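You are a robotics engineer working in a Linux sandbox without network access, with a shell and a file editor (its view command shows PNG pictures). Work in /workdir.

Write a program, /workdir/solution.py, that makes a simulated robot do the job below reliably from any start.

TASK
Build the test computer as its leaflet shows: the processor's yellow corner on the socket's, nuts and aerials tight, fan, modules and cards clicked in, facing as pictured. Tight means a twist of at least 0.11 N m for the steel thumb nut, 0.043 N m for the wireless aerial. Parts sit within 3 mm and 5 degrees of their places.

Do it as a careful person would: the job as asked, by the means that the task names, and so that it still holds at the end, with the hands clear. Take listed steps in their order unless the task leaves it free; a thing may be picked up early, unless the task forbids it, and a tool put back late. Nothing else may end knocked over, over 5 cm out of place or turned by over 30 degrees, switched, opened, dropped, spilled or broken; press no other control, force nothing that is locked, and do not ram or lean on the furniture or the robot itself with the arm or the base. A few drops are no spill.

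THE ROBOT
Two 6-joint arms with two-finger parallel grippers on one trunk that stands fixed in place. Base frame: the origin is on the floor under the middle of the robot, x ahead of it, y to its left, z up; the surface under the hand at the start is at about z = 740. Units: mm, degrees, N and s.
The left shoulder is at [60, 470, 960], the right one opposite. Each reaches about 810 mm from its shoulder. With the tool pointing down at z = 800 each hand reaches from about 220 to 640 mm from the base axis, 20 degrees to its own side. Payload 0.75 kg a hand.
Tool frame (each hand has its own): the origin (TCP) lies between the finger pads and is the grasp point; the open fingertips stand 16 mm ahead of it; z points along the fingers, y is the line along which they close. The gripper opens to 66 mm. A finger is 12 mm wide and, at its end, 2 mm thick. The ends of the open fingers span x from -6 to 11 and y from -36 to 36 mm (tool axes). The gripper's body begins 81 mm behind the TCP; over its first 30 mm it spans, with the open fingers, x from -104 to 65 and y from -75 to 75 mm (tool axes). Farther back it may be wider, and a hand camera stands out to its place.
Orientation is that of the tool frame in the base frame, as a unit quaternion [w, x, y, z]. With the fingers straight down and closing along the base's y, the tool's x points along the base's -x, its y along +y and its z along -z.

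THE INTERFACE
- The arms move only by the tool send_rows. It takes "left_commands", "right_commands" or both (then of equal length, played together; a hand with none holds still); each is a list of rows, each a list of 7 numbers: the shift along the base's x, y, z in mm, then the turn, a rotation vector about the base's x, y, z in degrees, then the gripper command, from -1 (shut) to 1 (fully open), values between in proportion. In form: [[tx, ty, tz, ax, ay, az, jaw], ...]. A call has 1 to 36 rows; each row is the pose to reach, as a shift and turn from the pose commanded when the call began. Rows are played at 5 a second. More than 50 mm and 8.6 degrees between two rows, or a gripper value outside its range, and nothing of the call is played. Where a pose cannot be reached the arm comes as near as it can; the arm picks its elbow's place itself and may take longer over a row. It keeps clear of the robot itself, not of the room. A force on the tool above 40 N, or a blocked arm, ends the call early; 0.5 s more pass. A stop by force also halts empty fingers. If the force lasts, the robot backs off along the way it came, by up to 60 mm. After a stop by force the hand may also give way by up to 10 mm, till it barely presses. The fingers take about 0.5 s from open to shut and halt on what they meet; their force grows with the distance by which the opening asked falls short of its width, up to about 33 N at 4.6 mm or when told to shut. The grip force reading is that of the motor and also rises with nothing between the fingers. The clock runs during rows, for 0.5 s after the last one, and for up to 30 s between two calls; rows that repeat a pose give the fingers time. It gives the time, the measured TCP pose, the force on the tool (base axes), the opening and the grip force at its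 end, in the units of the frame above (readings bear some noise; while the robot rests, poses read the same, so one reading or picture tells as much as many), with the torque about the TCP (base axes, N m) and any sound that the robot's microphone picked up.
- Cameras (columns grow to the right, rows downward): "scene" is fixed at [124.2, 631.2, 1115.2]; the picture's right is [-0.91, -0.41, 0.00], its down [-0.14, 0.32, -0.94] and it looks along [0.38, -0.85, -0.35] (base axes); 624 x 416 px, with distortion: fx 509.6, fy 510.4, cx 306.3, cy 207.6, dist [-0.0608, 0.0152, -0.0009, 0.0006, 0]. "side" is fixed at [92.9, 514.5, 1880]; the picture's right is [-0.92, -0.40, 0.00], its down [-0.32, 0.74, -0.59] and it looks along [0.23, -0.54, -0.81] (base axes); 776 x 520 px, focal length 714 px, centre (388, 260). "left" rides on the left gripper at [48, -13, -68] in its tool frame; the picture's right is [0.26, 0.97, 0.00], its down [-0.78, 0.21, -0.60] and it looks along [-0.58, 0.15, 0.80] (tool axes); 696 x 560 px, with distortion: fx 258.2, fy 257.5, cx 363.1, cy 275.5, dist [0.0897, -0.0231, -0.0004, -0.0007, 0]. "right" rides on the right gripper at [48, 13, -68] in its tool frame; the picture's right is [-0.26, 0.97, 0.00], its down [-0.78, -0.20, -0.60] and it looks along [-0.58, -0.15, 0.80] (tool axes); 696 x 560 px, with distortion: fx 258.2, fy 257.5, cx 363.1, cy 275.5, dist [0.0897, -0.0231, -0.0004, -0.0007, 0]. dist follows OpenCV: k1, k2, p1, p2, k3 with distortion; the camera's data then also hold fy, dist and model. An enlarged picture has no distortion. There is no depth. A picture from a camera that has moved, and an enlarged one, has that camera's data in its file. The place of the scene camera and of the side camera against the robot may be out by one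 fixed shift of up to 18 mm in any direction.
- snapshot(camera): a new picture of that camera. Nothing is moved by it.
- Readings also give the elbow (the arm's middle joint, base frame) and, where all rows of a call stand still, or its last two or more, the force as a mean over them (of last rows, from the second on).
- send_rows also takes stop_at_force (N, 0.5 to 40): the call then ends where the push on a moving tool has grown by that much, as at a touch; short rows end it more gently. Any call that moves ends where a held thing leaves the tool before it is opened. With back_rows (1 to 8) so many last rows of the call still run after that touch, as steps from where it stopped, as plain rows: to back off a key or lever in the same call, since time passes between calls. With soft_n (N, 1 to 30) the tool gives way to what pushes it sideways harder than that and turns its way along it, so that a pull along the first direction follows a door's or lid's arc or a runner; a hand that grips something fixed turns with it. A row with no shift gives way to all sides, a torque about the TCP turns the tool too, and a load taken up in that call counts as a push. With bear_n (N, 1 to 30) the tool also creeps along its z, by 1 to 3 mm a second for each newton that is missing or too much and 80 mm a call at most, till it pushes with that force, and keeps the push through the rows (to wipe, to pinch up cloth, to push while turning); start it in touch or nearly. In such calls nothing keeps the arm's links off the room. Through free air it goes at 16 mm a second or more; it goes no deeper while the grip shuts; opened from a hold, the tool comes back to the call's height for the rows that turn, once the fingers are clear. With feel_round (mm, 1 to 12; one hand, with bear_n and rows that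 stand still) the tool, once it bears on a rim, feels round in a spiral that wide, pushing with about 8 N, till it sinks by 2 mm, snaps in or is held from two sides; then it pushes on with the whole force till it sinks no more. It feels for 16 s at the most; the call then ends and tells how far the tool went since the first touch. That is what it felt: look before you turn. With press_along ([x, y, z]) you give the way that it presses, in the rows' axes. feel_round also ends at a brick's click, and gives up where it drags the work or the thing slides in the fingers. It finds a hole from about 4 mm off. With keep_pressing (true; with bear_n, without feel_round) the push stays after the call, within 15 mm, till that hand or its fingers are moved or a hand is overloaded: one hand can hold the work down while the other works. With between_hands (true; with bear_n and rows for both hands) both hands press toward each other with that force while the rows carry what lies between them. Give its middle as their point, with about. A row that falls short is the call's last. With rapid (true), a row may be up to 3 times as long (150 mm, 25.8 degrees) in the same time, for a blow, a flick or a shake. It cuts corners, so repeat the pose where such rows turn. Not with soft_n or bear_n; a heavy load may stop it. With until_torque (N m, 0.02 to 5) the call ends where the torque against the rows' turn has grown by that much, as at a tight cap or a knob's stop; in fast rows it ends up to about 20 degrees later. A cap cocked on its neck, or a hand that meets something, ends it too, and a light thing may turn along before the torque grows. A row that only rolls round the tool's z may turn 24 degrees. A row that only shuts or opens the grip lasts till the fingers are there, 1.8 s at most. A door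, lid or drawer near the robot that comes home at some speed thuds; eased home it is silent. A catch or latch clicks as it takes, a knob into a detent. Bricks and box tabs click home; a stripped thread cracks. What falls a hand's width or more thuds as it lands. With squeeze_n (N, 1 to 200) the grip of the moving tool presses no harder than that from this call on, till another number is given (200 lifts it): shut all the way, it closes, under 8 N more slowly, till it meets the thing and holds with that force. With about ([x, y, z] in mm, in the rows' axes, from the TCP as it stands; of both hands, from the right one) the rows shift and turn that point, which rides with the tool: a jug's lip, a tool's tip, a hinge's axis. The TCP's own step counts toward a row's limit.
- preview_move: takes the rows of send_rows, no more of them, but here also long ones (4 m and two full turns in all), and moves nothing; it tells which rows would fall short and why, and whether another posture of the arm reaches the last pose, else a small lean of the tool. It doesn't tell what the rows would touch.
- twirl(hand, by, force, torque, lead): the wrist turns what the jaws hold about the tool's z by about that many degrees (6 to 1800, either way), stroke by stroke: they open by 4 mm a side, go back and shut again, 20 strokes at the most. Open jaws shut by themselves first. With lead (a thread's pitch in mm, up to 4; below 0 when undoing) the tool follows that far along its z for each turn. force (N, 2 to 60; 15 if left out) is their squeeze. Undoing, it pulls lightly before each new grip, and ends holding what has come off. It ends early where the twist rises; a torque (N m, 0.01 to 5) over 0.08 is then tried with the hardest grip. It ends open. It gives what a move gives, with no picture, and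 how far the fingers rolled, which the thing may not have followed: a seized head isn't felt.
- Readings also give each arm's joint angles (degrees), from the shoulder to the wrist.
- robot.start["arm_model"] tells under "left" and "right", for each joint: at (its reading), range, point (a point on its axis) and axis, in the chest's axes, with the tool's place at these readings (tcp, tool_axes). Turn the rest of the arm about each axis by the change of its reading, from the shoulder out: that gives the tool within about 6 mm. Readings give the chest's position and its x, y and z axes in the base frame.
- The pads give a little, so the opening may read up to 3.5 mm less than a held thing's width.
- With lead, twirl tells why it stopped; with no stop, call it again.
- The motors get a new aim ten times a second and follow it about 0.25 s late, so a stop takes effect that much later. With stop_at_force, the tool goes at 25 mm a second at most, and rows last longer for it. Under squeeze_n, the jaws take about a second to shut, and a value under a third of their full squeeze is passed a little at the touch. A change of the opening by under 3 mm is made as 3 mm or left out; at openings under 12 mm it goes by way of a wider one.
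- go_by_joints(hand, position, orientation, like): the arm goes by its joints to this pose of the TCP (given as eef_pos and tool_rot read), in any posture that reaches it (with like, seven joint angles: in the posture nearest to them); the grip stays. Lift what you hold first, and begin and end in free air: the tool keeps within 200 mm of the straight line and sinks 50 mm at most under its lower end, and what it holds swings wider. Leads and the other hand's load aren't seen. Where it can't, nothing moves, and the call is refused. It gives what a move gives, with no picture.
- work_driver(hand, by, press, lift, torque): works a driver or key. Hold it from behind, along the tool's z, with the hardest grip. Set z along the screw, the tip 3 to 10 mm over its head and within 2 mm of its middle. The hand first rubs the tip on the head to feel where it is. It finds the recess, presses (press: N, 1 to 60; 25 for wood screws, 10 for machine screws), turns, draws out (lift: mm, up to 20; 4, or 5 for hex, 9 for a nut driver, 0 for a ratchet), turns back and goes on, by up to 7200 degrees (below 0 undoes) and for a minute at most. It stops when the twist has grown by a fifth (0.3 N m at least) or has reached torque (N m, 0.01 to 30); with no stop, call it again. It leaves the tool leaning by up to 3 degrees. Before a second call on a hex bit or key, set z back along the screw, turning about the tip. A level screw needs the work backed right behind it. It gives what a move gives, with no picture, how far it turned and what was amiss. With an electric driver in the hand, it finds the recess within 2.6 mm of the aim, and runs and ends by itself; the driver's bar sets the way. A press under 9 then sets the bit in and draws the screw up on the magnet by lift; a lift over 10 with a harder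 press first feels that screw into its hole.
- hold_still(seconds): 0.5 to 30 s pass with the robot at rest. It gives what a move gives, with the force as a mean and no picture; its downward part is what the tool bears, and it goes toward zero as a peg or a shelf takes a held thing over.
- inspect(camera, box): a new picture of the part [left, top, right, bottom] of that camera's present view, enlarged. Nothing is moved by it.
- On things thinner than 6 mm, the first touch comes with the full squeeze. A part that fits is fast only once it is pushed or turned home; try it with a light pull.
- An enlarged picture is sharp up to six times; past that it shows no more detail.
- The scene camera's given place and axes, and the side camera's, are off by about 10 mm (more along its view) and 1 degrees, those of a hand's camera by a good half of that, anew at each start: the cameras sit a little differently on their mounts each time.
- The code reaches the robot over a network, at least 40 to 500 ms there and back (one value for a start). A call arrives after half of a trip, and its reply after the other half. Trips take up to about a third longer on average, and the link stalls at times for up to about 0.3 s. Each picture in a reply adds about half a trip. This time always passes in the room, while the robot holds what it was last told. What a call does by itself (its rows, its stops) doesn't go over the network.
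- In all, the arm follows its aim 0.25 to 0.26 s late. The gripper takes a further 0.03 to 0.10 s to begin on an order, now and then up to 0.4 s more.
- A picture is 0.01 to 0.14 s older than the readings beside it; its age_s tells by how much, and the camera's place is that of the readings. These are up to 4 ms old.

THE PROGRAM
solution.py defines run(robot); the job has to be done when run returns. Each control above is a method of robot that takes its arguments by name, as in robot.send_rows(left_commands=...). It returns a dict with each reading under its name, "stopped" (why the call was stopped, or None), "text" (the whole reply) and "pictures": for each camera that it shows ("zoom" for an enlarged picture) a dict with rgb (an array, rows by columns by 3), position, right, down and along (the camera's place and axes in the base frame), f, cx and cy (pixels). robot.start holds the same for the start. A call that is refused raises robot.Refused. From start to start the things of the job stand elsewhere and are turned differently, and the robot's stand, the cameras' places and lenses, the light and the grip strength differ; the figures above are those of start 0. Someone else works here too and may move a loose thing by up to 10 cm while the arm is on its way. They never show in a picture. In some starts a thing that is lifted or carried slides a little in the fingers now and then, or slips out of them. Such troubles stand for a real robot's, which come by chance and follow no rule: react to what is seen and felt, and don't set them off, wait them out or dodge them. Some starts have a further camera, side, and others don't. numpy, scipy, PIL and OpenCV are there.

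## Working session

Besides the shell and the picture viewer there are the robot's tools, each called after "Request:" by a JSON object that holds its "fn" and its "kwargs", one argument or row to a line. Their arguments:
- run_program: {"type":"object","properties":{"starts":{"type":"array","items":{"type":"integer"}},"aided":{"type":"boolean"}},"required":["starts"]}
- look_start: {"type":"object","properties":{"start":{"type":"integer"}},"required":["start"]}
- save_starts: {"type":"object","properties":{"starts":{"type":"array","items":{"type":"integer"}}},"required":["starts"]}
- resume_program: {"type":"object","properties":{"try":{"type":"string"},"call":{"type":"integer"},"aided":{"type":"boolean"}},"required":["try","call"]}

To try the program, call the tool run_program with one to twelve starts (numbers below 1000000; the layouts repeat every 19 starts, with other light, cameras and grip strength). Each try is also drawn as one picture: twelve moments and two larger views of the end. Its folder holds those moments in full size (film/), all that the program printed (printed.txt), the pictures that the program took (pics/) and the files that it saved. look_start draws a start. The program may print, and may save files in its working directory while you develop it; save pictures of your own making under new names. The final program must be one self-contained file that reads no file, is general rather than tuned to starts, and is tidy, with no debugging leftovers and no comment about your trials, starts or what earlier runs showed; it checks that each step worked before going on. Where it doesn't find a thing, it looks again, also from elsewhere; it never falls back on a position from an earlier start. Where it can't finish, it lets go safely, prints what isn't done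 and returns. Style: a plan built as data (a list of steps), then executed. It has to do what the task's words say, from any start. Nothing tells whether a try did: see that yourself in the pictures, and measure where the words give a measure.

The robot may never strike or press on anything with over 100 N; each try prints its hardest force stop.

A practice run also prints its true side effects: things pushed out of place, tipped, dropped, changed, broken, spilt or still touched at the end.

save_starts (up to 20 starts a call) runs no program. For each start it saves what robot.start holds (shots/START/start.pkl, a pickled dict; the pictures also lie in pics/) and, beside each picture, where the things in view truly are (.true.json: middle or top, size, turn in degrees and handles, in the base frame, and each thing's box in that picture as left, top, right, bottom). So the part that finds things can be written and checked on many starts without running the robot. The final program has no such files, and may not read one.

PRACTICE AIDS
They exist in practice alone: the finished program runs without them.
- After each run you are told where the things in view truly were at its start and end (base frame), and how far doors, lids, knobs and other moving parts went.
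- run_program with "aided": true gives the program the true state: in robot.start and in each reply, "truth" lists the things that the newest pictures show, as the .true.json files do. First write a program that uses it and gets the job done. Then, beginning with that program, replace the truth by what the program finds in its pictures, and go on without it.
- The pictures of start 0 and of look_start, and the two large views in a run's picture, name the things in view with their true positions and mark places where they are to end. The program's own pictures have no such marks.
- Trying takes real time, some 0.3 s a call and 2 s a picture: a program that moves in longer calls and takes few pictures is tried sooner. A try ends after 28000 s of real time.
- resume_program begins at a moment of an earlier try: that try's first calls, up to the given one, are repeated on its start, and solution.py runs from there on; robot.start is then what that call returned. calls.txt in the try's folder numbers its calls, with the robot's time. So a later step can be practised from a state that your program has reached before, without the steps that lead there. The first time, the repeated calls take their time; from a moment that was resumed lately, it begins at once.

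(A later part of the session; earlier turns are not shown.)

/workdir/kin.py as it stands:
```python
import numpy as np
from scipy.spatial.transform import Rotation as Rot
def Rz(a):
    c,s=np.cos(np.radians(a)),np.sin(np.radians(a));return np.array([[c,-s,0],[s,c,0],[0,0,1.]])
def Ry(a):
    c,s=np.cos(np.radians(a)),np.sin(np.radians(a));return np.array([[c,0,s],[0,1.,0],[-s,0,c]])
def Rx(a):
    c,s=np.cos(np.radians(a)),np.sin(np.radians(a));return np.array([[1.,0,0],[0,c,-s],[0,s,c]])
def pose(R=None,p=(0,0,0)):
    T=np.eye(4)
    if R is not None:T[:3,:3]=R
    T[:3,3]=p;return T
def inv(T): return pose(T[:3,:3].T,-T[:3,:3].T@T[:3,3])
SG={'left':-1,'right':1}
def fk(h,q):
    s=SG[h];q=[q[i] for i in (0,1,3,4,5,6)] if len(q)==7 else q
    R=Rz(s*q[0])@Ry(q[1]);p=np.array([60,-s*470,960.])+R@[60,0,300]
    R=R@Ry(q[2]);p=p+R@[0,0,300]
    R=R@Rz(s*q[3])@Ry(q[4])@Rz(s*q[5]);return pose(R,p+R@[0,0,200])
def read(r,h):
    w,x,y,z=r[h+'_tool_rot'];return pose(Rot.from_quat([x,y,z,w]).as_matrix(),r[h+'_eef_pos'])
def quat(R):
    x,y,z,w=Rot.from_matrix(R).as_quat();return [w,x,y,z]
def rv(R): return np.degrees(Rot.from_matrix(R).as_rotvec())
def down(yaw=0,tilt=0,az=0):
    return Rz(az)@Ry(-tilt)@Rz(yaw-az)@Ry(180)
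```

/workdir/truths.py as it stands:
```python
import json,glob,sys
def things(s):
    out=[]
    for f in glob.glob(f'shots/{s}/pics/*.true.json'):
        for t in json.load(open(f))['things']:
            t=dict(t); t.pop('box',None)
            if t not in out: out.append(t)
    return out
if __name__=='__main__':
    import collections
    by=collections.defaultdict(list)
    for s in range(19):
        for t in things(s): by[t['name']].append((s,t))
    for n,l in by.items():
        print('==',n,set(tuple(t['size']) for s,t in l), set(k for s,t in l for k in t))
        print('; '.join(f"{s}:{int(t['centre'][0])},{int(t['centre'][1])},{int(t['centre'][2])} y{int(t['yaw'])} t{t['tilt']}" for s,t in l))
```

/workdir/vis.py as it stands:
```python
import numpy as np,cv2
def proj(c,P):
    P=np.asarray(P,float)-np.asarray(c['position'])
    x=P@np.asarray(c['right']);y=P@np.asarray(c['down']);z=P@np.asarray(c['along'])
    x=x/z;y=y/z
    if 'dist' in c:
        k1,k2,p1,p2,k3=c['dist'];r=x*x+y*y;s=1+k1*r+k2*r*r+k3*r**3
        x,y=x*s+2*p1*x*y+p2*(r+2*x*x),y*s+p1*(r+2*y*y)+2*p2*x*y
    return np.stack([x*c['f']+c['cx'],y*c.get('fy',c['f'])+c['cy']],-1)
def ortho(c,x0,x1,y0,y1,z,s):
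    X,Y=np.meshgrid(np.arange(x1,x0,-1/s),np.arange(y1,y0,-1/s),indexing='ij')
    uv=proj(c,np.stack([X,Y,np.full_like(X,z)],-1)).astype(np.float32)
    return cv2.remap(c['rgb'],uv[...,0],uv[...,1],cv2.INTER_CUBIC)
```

View /tmp/a.png

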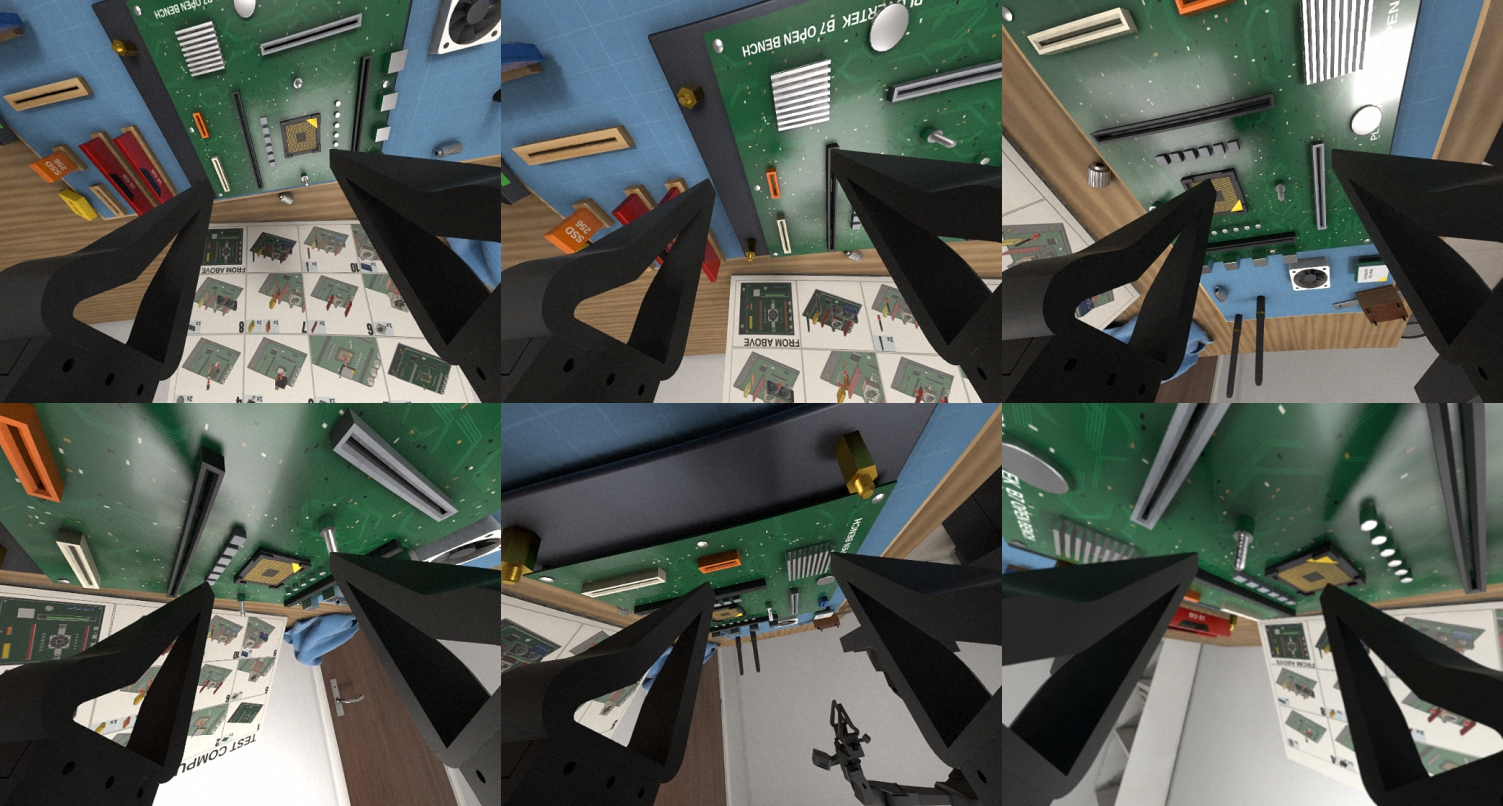

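```bash
cd /workdir; cat > sfm.py <<'E'
import pickle,numpy as np,cv2
from PIL import Image
from kin import *
from scipy.optimize import least_squares
from scipy.sparse import lil_matrix
def campose(c):
    R=np.stack([c['right'],c['down'],c['along']],1);U,_,V=np.linalg.svd(R);return pose(U@V,c['position'])
def pj(c,T,P):
    P=(np.asarray(P,float)-T[:3,3])@T[:3,:3];z=np.maximum(P[...,2],1e-3);x=P[...,0]/z;y=P[...,1]/z
    if 'dist' in c:
        k1,k2,p1,p2,k3=c['dist'];r=np.minimum(x*x+y*y,3.5);s=1+k1*r+k2*r*r+k3*r**3
        x,y=x*s+2*p1*x*y+p2*(r+2*x*x),y*s+p1*(r+2*y*y)+2*p2*x*y
    return np.stack([x*c['f']+c['cx'],y*c.get('fy',c['f'])+c['cy']],-1)
def ortho(c,T,x0,x1,y0,y1,z,s):
    X,Y=np.meshgrid(x1-np.arange(int((x1-x0)*s))/s,y1-np.arange(int((y1-y0)*s))/s,indexing='ij')
    uv=pj(c,T,np.stack([X,Y,np.full_like(X,z)],-1)).astype(np.float32)
    return cv2.remap(c['rgb'],uv[...,0],uv[...,1],cv2.INTER_CUBIC)
def step(T,d): return T@pose(Rot.from_rotvec(d[3:]/100).as_matrix(),d[:3])
if __name__=='__main__':
    L=pickle.load(open('data/board0.pkl','rb'))
    Z=762.;S=2.5;B=(300,580,-280,40)
    Ts=[campose(l['pic']) for l in L]
    sift=cv2.SIFT_create(contrastThreshold=0.02)
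    def feats(c,T):
        o=ortho(c,T,*B,Z,S);k,d=sift.detectAndCompute(cv2.cvtColor(o,cv2.COLOR_RGB2GRAY),None)
        p=np.array([q.pt for q in k]);P=np.stack([B[1]-p[:,1]/S,B[3]-p[:,0]/S,np.full(len(p),Z)],1)
        return P,pj(c,T,P),d
    F=[feats(l['pic'],T) for l,T in zip(L,Ts)]
    done=[0];mP,_,mD=F[0]
    todo=list(range(1,len(L)))
    for it in range(3):
      for i in list(todo):
        c=L[i]['pic'];P,uv,d=feats(c,Ts[i])
        m=cv2.BFMatcher().knnMatch(d,mD,k=1);m=[a[0] for a in m if np.linalg.norm(P[a[0].queryIdx]-mP[a[0].trainIdx])<40]
        if len(m)<8: continue
        o=mP[[a.trainIdx for a in m]];u=uv[[a.queryIdx for a in m]]
        H,inl=cv2.findHomography(P[[a.queryIdx for a in m],:2],o[:,:2],cv2.RANSAC,0.8,maxIters=20000)
        if H is None or inl.sum()<14: continue
        inl=inl[:,0]>0
        r=least_squares(lambda x:(pj(c,step(Ts[i],x),o[inl])-u[inl]).ravel(),np.zeros(6),loss='soft_l1')
        Ts[i]=step(Ts[i],r.x);print(i,inl.sum(),np.round(r.x,1),np.std(r.fun).round(2));todo.remove(i)
        P,uv,d=feats(c,Ts[i]);mP=np.vstack([mP,P]);mD=np.vstack([mD,d])
    print(todo)
    pickle.dump((Ts,todo),open('data/ts0.pkl','wb'))
    ims=[ortho(L[i]['pic'],Ts[i],*B,Z,1.5) for i in (0,1,2,6,8,9)]
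    Image.fromarray(np.vstack([np.hstack(ims[:3]),np.hstack(ims[3:])])).save('/tmp/a.png')
E
python3 sfm.py
```

```text
1 185 [ 1.7 -4.  -0.7 -0.9 -0.7 -0.8] 0.47
2 99 [-0.7 -7.8 -4.9 -1.4  0.3 -1. ] 0.57
3 27 [ 0.4 -6.1 -1.9 -0.6 -2.3 -1.6] 0.73
4 69 [ 3.7 -0.6  1.9 -1.3 -1.2 -1.1] 0.52
5 80 [-2.2 -3.3 -0.5 -0.6 -0.8 -1.2] 0.8
6 70 [-2.6 -1.3  0.4 -1.  -0.9 -1.6] 0.58
7 103 [ 1.8 -2.2 -1.1 -0.8 -1.6 -2.5] 0.53
8 216 [-3.2 -7.4 -4.4 -0.7  1.1 -0.1] 0.45
9 133 [-7.4 -1.5 -0.8  0.3 -1.  -1.8] 0.45
10 58 [ 2.2 -6.6 -6.5 -2.1 -0.3 -2.7] 0.75
11 33 [-4.4 -8.4 -5.3 -2.7  0.2 -0.1] 0.95
12 140 [  2.8  -9.2 -12.8  -0.3   0.8  -2.1] 0.46
13 86 [10.4 -8.8 -5.4  0.5  2.3 -1.2] 0.4
15 23 [ 3.  -3.3 -0.  -1.9 -2.  -3.5] 0.63
16 95 [ 4.2 -4.6  4.9 -2.6 -7.8  7.4] 0.53
17 81 [ 5.  -5.   4.9 -3.5 -4.6  9.5] 0.38
18 42 [ 2.2 -5.5  0.9 -3.  -8.2  6.8] 0.62
[14, 19, 20, 21, 22]
```

```bash
cd /workdir; cat > sfm2.py <<'E'
from sfm import *
L=pickle.load(open('data/board0.pkl','rb'));Ts,todo=pickle.load(open('data/ts0.pkl','rb'))
Z=762.;S=3;B=(300,580,-280,40)
use=[i for i in range(len(L)) if i not in todo]
def blobs(c,T):
    o=ortho(c,T,*B,Z,S).astype(np.float32);g=o[...,0]
    d=cv2.GaussianBlur(g,(0,0),1.8)-cv2.GaussianBlur(g,(0,0),4)
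    m=(d==cv2.dilate(d,np.ones((11,11))))&(d>7)
    out=[]
    for y,x in zip(*np.nonzero(m)):
        if not(10<y<o.shape[0]-11 and 10<x<o.shape[1]-11):continue
        w=g[y-9:y+10,x-9:x+10];ring=np.r_[w[0],w[-1],w[:,0],w[:,-1]];a=w.max()-np.median(ring)
        if np.percentile(np.abs(ring-np.median(ring)),90)>0.25*a: continue
        k=np.maximum(w-np.median(ring)-0.3*a,0);yy,xx=np.mgrid[-9:10,-9:10]
        P=np.array([B[1]-(y+(k*yy).sum()/k.sum())/S,B[3]-(x+(k*xx).sum()/k.sum())/S,Z])
        v=P-T[:3,3];res=np.linalg.norm(v)**2/abs(v[2])/c['f']
        if res<1.2: out.append(P)
    return np.array(out).reshape(-1,3)
from scipy.spatial import cKDTree
for rnd,rad in enumerate((1.6,1.2,0.8)):
    obs=[]
    for i in use:
        for k,c in enumerate([L[i]['pic']]):
            for P in blobs(c,Ts[i]): obs.append((i,P,pj(c,Ts[i],P)))
    P=np.array([o[1] for o in obs]);t=cKDTree(P);lab=-np.ones(len(P),int);n=0
    for j in np.argsort([-len(x) for x in t.query_ball_point(P,rad)]):
        if lab[j]>=0: continue
        nb=[k for k in t.query_ball_point(P[j],rad) if lab[k]<0]
        if len(nb)>=3: lab[nb]=n;n+=1
    ok=lab>=0;ci=np.array([use.index(o[0]) for o in obs])[ok];uv=np.array([o[2] for o in obs])[ok];lab=lab[ok];P=P[ok]
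    M=np.array([P[lab==k].mean(0)[:2] for k in range(n)]);nc=len(use)
    def f(x):
        m=M+x[6*nc:].reshape(-1,2);r=np.zeros((len(lab),2))
        for k,i in enumerate(use):
            s=ci==k;r[s]=pj(L[i]['pic'],step(Ts[i],x[6*k:6*k+6]),np.c_[m[lab[s]],np.full(s.sum(),Z)])-uv[s]
        return np.r_[r.ravel(),x*0.003]
    J=lil_matrix((2*len(lab)+6*nc+2*n,6*nc+2*n))
    for j in range(len(lab)): J[2*j:2*j+2,6*ci[j]:6*ci[j]+6]=1;J[2*j:2*j+2,6*nc+2*lab[j]:6*nc+2*lab[j]+2]=1
    for j in range(6*nc+2*n):J[2*len(lab)+j,j]=1
    r=least_squares(f,np.zeros(6*nc+2*n),jac_sparsity=J,loss='soft_l1',f_scale=0.3,max_nfev=60,x_scale='jac')
    for k,i in enumerate(use):Ts[i]=step(Ts[i],r.x[6*k:6*k+6])
    M=M+r.x[6*nc:].reshape(-1,2)
    print(n,len(lab),np.median(np.abs(r.fun[:2*len(lab)])),np.bincount(ci))
pickle.dump((Ts,use,M),open('data/ts1.pkl','wb'))
st=np.array([ortho(L[i]['pic'],Ts[i],*B,Z,4) for i in (0,1,2,4,5,6,7,8,9,16,17)])
Image.fromarray(np.median(st,0).astype(np.uint8)).save('/tmp/a.png')
E
time python3 sfm2.py
```

```text
130 930 0.057495808932301884 [82 92 57 50 68 72 75 51 75 70 45 11 27 21 24 45 38 27]
141 982 0.05894809203388718 [77 94 58 55 67 83 78 55 89 71 44 28 26 23 24 46 38 26]
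141 978 0.058971367804403485 [77 93 56 55 69 83 76 53 89 72 46 28 26 22 24 45 38 26]
real	0m9.046s
user	0m8.841s
sys	0m0.882s
```

View /tmp/a.png

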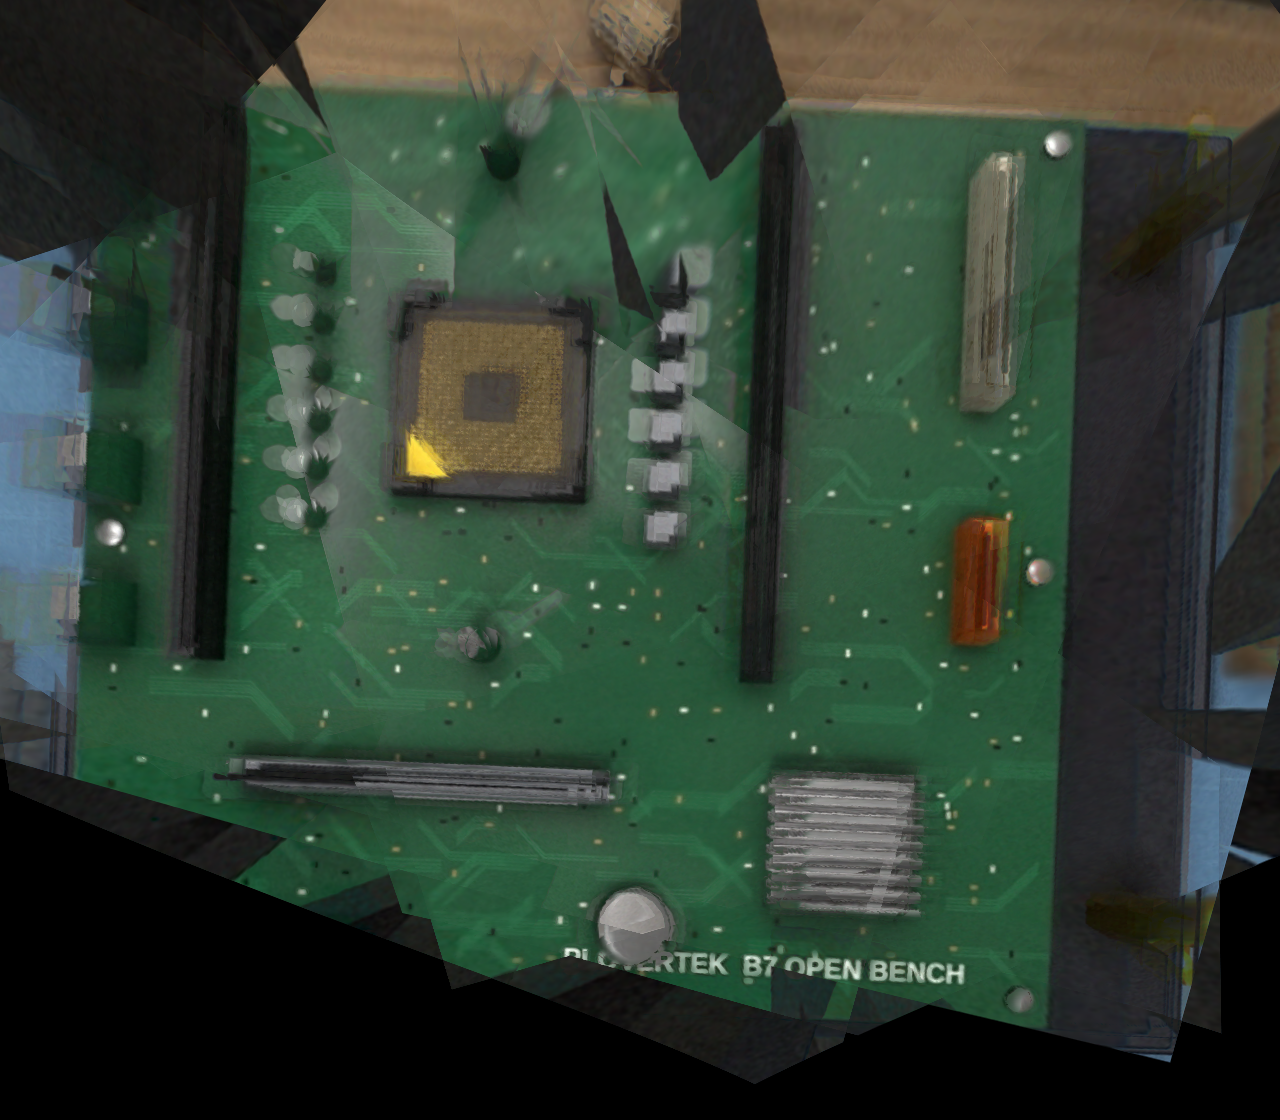

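```bash
cd /workdir; cat >> kin.py <<'E'
LIM=np.array([[-175,175],[-104,70],[2,178],[-175,175],[-105,126],[-175,175.]])
def ik(h,T):
    s=SG[h];w=T[:3,3]-200*T[:3,2]-[60,-s*470,960];r=np.hypot(w[0],w[1]);d=np.linalg.norm(w);a=np.hypot(60,300)
    if d>a+299:return []
    q1=np.degrees(np.arctan2(w[1],w[0]));up=np.degrees(np.arctan2(r,w[2])-np.arccos((a*a+d*d-9e4)/(2*a*d)))
    el=180-np.degrees(np.arccos((a*a+9e4-d*d)/(600*a)));q2=up-11.31;q4=el+11.31
    M=(Rz(q1)@Ry(q2+q4)).T@T[:3,:3];out=[]
    for k in (1,-1):
        q=np.array([s*q1,q2,q4,s*np.degrees(np.arctan2(k*M[1,2],k*M[0,2])),k*np.degrees(np.arccos(np.clip(M[2,2],-1,1))),s*np.degrees(np.arctan2(k*M[2,1],-k*M[2,0]))])
        if (q>LIM[:,0]).all() and (q<LIM[:,1]).all():out.append(q)
    return out
E
cat > solution.py <<'E'
import sys,pickle,time;sys.path.insert(0,'/workdir')
from kin import *
from sfm import pj,campose
import truths
def run(robot):
    st=0 if abs(robot.start['left_eef_pos'][0]-348.8)<1 else 2
    log=[];t0=time.time()
    def go(h,T):
        try: r=robot.go_by_joints(hand=h,position=list(T[:3,3]),orientation=quat(T[:3,:3]))
        except robot.Refused as e: return None
        return robot.hold_still(seconds=0.6)
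    th=truths.things(st)
    for h in ('right','left'):
        go('left',pose(down(),[300,450,1020]));go('right',pose(down(),[300,-450,1020]))
        mine=[t for t in th if t['name'] not in ('test bench mainboard','computer parts board','test computer leaflet') and (t['centre'][1]>(-20 if st==0 else 0))==(h=='left')]
        if st==2: mine=[t for t in mine if t['name'] in ('graphics card','yellow power module','copper heat sink','steel thumb nut','cooler fan')]
        for t in mine:
            c=np.array(t['centre']);az0=np.degrees(np.arctan2(c[1]+SG[h]*470,c[0]-60))
            for tilt,az in ((0,0),(45,-50),(45,50),(55,0),(45,130),(45,-130)):
                R=down(az0+az,tilt,az0+az);d=150 if tilt else 130
                if 'aerial' in t['name']: d+=40
                T=pose(R,c-R@[25,0,d])
                if not ik(h,T): continue
                if T[2,3]<835: continue
                r=go(h,T)
                if not r: continue
                p=robot.snapshot(camera=h)['pictures'][h]
                u=pj(p,campose(p),c);w=max(58,(max(t['size'])*.6+22)*258/(d+68)*1.2)
                b=[int(x) for x in (u[0]-w,u[1]-.8*w,u[0]+w,u[1]+.8*w)]
                if b[1]<0:b[3]-=b[1];b[1]=0
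                z=robot.inspect(camera=h,box=b)['pictures']['zoom']
                log.append(dict(h=h,t=t,r={k:v for k,v in r.items() if k!='pictures'},pic=p,zooms=[z]))
    pickle.dump(log,open(f'/workdir/data/parts{st}.pkl','wb'))
E
```

```text
(no output)
```

Request:
{"fn": "run_program", "kwargs": {
  "starts": [0,2]
}}

```text
start 0: the program ran to its end; ended at 10 s after 8 calls; force stops 0; side effects: none; picture: runs/007_start0/film.png
truly, at the start (base frame, mm): processor middle [320.0, 80.0, 765.0], turned -90.0 degrees; copper heat sink middle [299.0, 169.0, 767.0], turned -71.0 degrees; steel thumb nut middle [542.0, 106.0, 759.0], turned -170.0 degrees; steel thumb nut middle [590.0, -116.0, 748.0], turned -131.0 degrees; cooler fan middle [400.0, 80.0, 759.0], turned -90.0 degrees; red memory stick middle [495.0, -305.0, 773.0], turned -90.0 degrees; red memory stick middle [495.0, -350.0, 773.0], turned -90.0 degrees; yellow power module middle [528.0, -475.0, 756.0], turned -90.0 degrees; orange drive module middle [450.0, -415.0, 778.0], turned -90.0 degrees; graphics card middle [334.0, -472.0, 760.0], turned 162.0 degrees; blue sound card middle [315.0, -372.0, 780.0], turned -90.0 degrees; wireless aerial middle [540.0, 200.0, 803.0], turned -90.0 degrees; wireless aerial middle [485.0, 145.0, 803.0], turned -90.0 degrees; test bench mainboard middle [440.0, -120.0, 774.0], turned -90.0 degrees; computer parts board middle [425.0, -120.0, 751.0], turned -90.0 degrees; test computer leaflet middle [751.0, -116.0, 873.0], turned -99.0 degrees
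truly, at the end (base frame, mm): processor middle [320.0, 80.0, 765.0], turned -90.0 degrees; copper heat sink middle [299.0, 169.0, 767.0], turned -71.0 degrees; steel thumb nut middle [542.0, 106.0, 759.0], turned -170.0 degrees; steel thumb nut middle [590.0, -116.0, 748.0], turned -131.0 degrees; cooler fan middle [400.0, 80.0, 759.0], turned -90.0 degrees; red memory stick middle [495.0, -305.0, 773.0], turned -90.0 degrees; red memory stick middle [495.0, -350.0, 773.0], turned -90.0 degrees; yellow power module middle [528.0, -475.0, 756.0], turned -90.0 degrees; orange drive module middle [450.0, -415.0, 778.0], turned -90.0 degrees; graphics card middle [334.0, -472.0, 760.0], turned 162.0 degrees; blue sound card middle [315.0, -372.0, 780.0], turned -90.0 degrees; wireless aerial middle [540.0, 200.0, 803.0], turned -90.0 degrees; wireless aerial middle [485.0, 145.0, 803.0], turned -90.0 degrees; computer parts board middle [425.0, -120.0, 751.0], turned -90.0 degrees; test bench mainboard middle [440.0, -120.0, 774.0], turned -90.0 degrees

start 2: the program ran to its end; ended at 13 s after 8 calls; force stops 0; side effects: none; picture: runs/007_start2/film.png
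truly, at the start (base frame, mm): processor middle [320.0, 180.0, 765.0], turned -90.0 degrees; copper heat sink middle [325.0, 349.0, 764.0], turned -145.0 degrees; steel thumb nut middle [432.0, 344.0, 748.0], turned 146.0 degrees; steel thumb nut middle [412.0, 166.0, 759.0], turned 53.0 degrees; cooler fan middle [510.0, 378.0, 747.0], turned -84.0 degrees; red memory stick middle [495.0, -205.0, 773.0], turned -90.0 degrees; red memory stick middle [495.0, -250.0, 773.0], turned -90.0 degrees; yellow power module middle [616.0, -271.0, 747.0], turned -95.0 degrees; orange drive module middle [450.0, -315.0, 778.0], turned -90.0 degrees; graphics card middle [385.0, -296.0, 770.0], turned -84.0 degrees; blue sound card middle [315.0, -272.0, 780.0], turned -90.0 degrees; wireless aerial middle [540.0, 300.0, 803.0], turned -90.0 degrees; wireless aerial middle [485.0, 245.0, 803.0], turned -90.0 degrees; test bench mainboard middle [440.0, -20.0, 774.0], turned -90.0 degrees; computer parts board middle [425.0, -20.0, 751.0], turned -90.0 degrees
truly, at the end (base frame, mm): processor middle [320.0, 180.0, 765.0], turned -90.0 degrees; copper heat sink middle [325.0, 349.0, 764.0], turned -145.0 degrees; steel thumb nut middle [432.0, 344.0, 748.0], turned 146.0 degrees; steel thumb nut middle [412.0, 166.0, 759.0], turned 53.0 degrees; cooler fan middle [510.0, 378.0, 747.0], turned -84.0 degrees; red memory stick middle [495.0, -205.0, 773.0], turned -90.0 degrees; red memory stick middle [495.0, -250.0, 773.0], turned -90.0 degrees; yellow power module middle [616.0, -271.0, 747.0], turned -95.0 degrees; orange drive module middle [450.0, -315.0, 778.0], turned -90.0 degrees; graphics card middle [385.0, -296.0, 770.0], turned -84.0 degrees; blue sound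 card middle [315.0, -272.0, 780.0], turned -90.0 degrees; wireless aerial middle [540.0, 300.0, 803.0], turned -90.0 degrees; wireless aerial middle [485.0, 245.0, 803.0], turned -90.0 degrees
```

```bash
cd /workdir; sed -i "s#f'shots/#f'/workdir/shots/#" truths.py
```

```text
(no output)
```

Request:
{"fn": "run_program", "kwargs": {
  "starts": [0,2]
}}

```text
start 0: the program ran to its end; ended at 259 s after 228 calls; force stops 0; side effects: none; picture: runs/008_start0/film.png
truly, at the start (base frame, mm): processor middle [320.0, 80.0, 765.0], turned -90.0 degrees; copper heat sink middle [299.0, 169.0, 767.0], turned -71.0 degrees; steel thumb nut middle [542.0, 106.0, 759.0], turned -170.0 degrees; steel thumb nut middle [590.0, -116.0, 748.0], turned -131.0 degrees; cooler fan middle [400.0, 80.0, 759.0], turned -90.0 degrees; red memory stick middle [495.0, -305.0, 773.0], turned -90.0 degrees; red memory stick middle [495.0, -350.0, 773.0], turned -90.0 degrees; yellow power module middle [528.0, -475.0, 756.0], turned -90.0 degrees; orange drive module middle [450.0, -415.0, 778.0], turned -90.0 degrees; graphics card middle [334.0, -472.0, 760.0], turned 162.0 degrees; blue sound card middle [315.0, -372.0, 780.0], turned -90.0 degrees; wireless aerial middle [540.0, 200.0, 803.0], turned -90.0 degrees; wireless aerial middle [485.0, 145.0, 803.0], turned -90.0 degrees; test bench mainboard middle [440.0, -120.0, 774.0], turned -90.0 degrees; computer parts board middle [425.0, -120.0, 751.0], turned -90.0 degrees; test computer leaflet middle [751.0, -116.0, 873.0], turned -99.0 degrees
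truly, at the end (base frame, mm): processor middle [320.0, 80.0, 765.0], turned -90.0 degrees; copper heat sink middle [299.0, 169.0, 767.0], turned -71.0 degrees; steel thumb nut middle [542.0, 106.0, 759.0], turned -170.0 degrees; steel thumb nut middle [590.0, -116.0, 748.0], turned -131.0 degrees; cooler fan middle [400.0, 80.0, 759.0], turned -90.0 degrees; red memory stick middle [495.0, -305.0, 773.0], turned -90.0 degrees; red memory stick middle [495.0, -350.0, 773.0], turned -90.0 degrees; yellow power module middle [528.0, -475.0, 756.0], turned -90.0 degrees; orange drive module middle [450.0, -415.0, 778.0], turned -90.0 degrees; graphics card middle [334.0, -472.0, 760.0], turned 162.0 degrees; blue sound card middle [315.0, -372.0, 780.0], turned -90.0 degrees; wireless aerial middle [540.0, 200.0, 803.0], turned -90.0 degrees; wireless aerial middle [491.0, 150.0, 803.0], turned -90.0 degrees; test bench mainboard middle [440.0, -120.0, 774.0], turned -90.0 degrees; computer parts board middle [425.0, -120.0, 751.0], turned -90.0 degrees; blue shorts middle [776.0, 278.0, 774.0], its own corners (two of the hem, then the upper outer ends) [[785.0, 327.0, 741.0], [666.0, 320.0, 741.0], [654.0, 212.0, 744.0], [803.0, 186.0, 743.0]], the middle of its top edge [698.0, 258.0, 741.0], 18% lying open

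start 2: the program ran to its end; ended at 200 s after 120 calls; force stops 0; side effects: none; picture: runs/008_start2/film.png
truly, at the start (base frame, mm): processor middle [320.0, 180.0, 765.0], turned -90.0 degrees; copper heat sink middle [325.0, 349.0, 764.0], turned -145.0 degrees; steel thumb nut middle [432.0, 344.0, 748.0], turned 146.0 degrees; steel thumb nut middle [412.0, 166.0, 759.0], turned 53.0 degrees; cooler fan middle [510.0, 378.0, 747.0], turned -84.0 degrees; red memory stick middle [495.0, -205.0, 773.0], turned -90.0 degrees; red memory stick middle [495.0, -250.0, 773.0], turned -90.0 degrees; yellow power module middle [616.0, -271.0, 747.0], turned -95.0 degrees; orange drive module middle [450.0, -315.0, 778.0], turned -90.0 degrees; graphics card middle [385.0, -296.0, 770.0], turned -84.0 degrees; blue sound card middle [315.0, -272.0, 780.0], turned -90.0 degrees; wireless aerial middle [540.0, 300.0, 803.0], turned -90.0 degrees; wireless aerial middle [485.0, 245.0, 803.0], turned -90.0 degrees; test bench mainboard middle [440.0, -20.0, 774.0], turned -90.0 degrees; computer parts board middle [425.0, -20.0, 751.0], turned -90.0 degrees
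truly, at the end (base frame, mm): processor middle [320.0, 180.0, 765.0], turned -90.0 degrees; copper heat sink middle [325.0, 349.0, 764.0], turned -145.0 degrees; steel thumb nut middle [432.0, 344.0, 748.0], turned 146.0 degrees; steel thumb nut middle [412.0, 166.0, 759.0], turned 53.0 degrees; cooler fan middle [510.0, 378.0, 747.0], turned -84.0 degrees; red memory stick middle [495.0, -205.0, 773.0], turned -90.0 degrees; red memory stick middle [495.0, -250.0, 773.0], turned -90.0 degrees; yellow power module middle [616.0, -271.0, 747.0], turned -95.0 degrees; orange drive module middle [450.0, -315.0, 778.0], turned -90.0 degrees; graphics card middle [385.0, -296.0, 770.0], turned -84.0 degrees; blue sound card middle [315.0, -272.0, 780.0], turned -90.0 degrees; wireless aerial middle [543.0, 291.0, 804.0], turned -86.0 degrees; wireless aerial middle [538.0, 265.0, 758.0], turned -67.0 degrees; blue shorts middle [776.0, 378.0, 774.0], its own corners (two of the hem, then the upper outer ends) [[785.0, 427.0, 741.0], [666.0, 420.0, 741.0], [654.0, 312.0, 744.0], [803.0, 286.0, 743.0]], the middle of its top edge [698.0, 358.0, 741.0], 18% lying open; test bench mainboard middle [440.0, -20.0, 774.0], turned -90.0 degrees; computer parts board middle [425.0, -20.0, 751.0], turned -90.0 degrees
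```

```bash
cd /workdir; cat >> vis.py <<'E'
def sheet(ims,cols,w=None,name='/tmp/a.png',labels=None,gain=1):
    from PIL import Image
    if w: ims=[cv2.resize(i,(w,int(round(i.shape[0]*w/i.shape[1]))),interpolation=cv2.INTER_AREA if w<i.shape[1] else cv2.INTER_CUBIC) for i in ims]
    H=max(i.shape[0] for i in ims);W=max(i.shape[1] for i in ims);rows=-(-len(ims)//cols)
    o=np.zeros((H*rows,W*cols,3),np.uint8)
    for k,i in enumerate(ims):
        i=np.ascontiguousarray((255*(i/255.)**(1/gain)).astype(np.uint8))
        cv2.putText(i,str(labels[k] if labels else k),(3,14),0,.5,(255,0,255),1)
        o[k//cols*H:k//cols*H+i.shape[0],k%cols*W:k%cols*W+i.shape[1]]=i
    Image.fromarray(o).save(name)
E
python3 - <<'E'
import pickle
from vis import *
L=pickle.load(open('data/parts0.pkl','rb'))+pickle.load(open('data/parts2.pkl','rb'))
import collections
d=collections.defaultdict(list)
for i,l in enumerate(L): d[l['t']['name']].append(i)
print(dict(d))
I=d['processor'][:3]+d['copper heat sink'][:2]+d['copper heat sink'][-3:]+d['cooler fan'][:2]+d['cooler fan'][-2:]
sheet([L[i]['zooms'][0]['rgb'][::-1,::-1] for i in I],4,390,labels=I,gain=1.3)
E
```

```text
{'steel thumb nut': [0, 1, 2, 41, 42, 43, 69, 70, 71, 72, 73, 74, 75, 76, 77, 78], 'red memory stick': [3, 4, 5, 6, 7, 8, 9, 10], 'yellow power module': [11, 12, 13, 14, 55, 56, 57], 'orange drive module': [15, 16, 17, 18, 19, 20], 'graphics card': [21, 22, 23, 24, 25, 58, 59, 60, 61, 62, 63], 'blue sound card': [26, 27, 28, 29, 30], 'processor': [31, 32, 33, 34], 'copper heat sink': [35, 36, 37, 38, 39, 40, 64, 65, 66, 67, 68], 'cooler fan': [44, 45, 46, 47, 79, 80, 81, 82], 'wireless aerial': [48, 49, 50, 51, 52, 53, 54]}
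```

View /tmp/a.png

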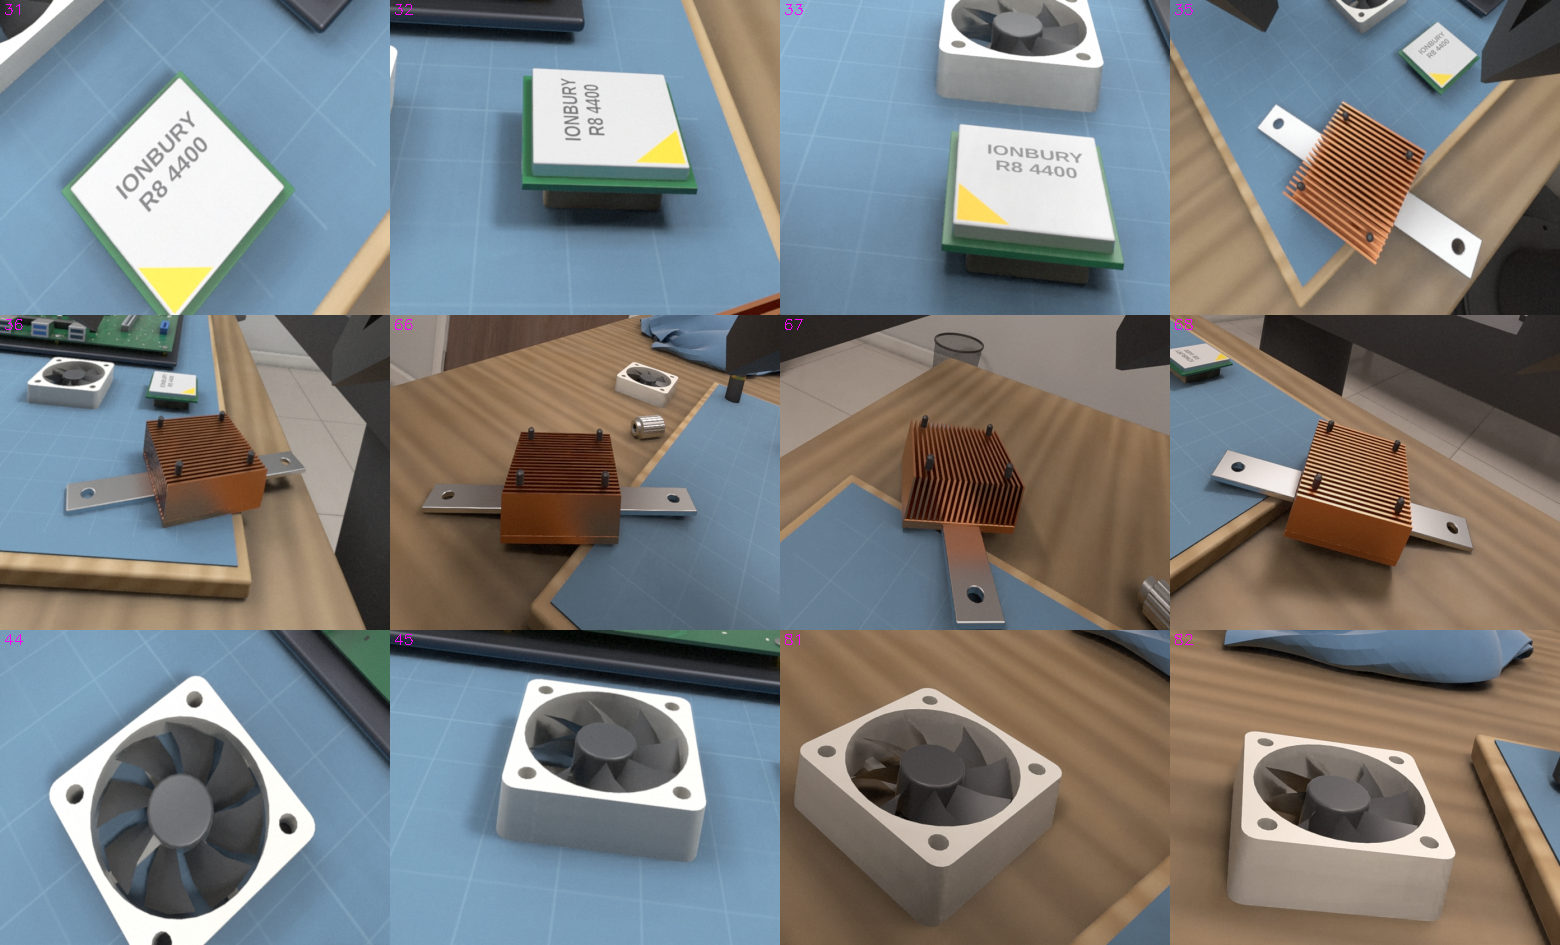

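```bash
cd /workdir; python3 - <<'E'
import pickle
from vis import *
L=pickle.load(open('data/parts0.pkl','rb'))+pickle.load(open('data/parts2.pkl','rb'))
I=[0,41,42,70,71,72,75,77,4,9,12,14,55,56,16,18,22,25,59,61,27,29,49,53]
sheet([L[i]['zooms'][0]['rgb'][::-1,::-1] for i in I],5,340,labels=I,gain=1.3)
E
```

```text
(no output)
```

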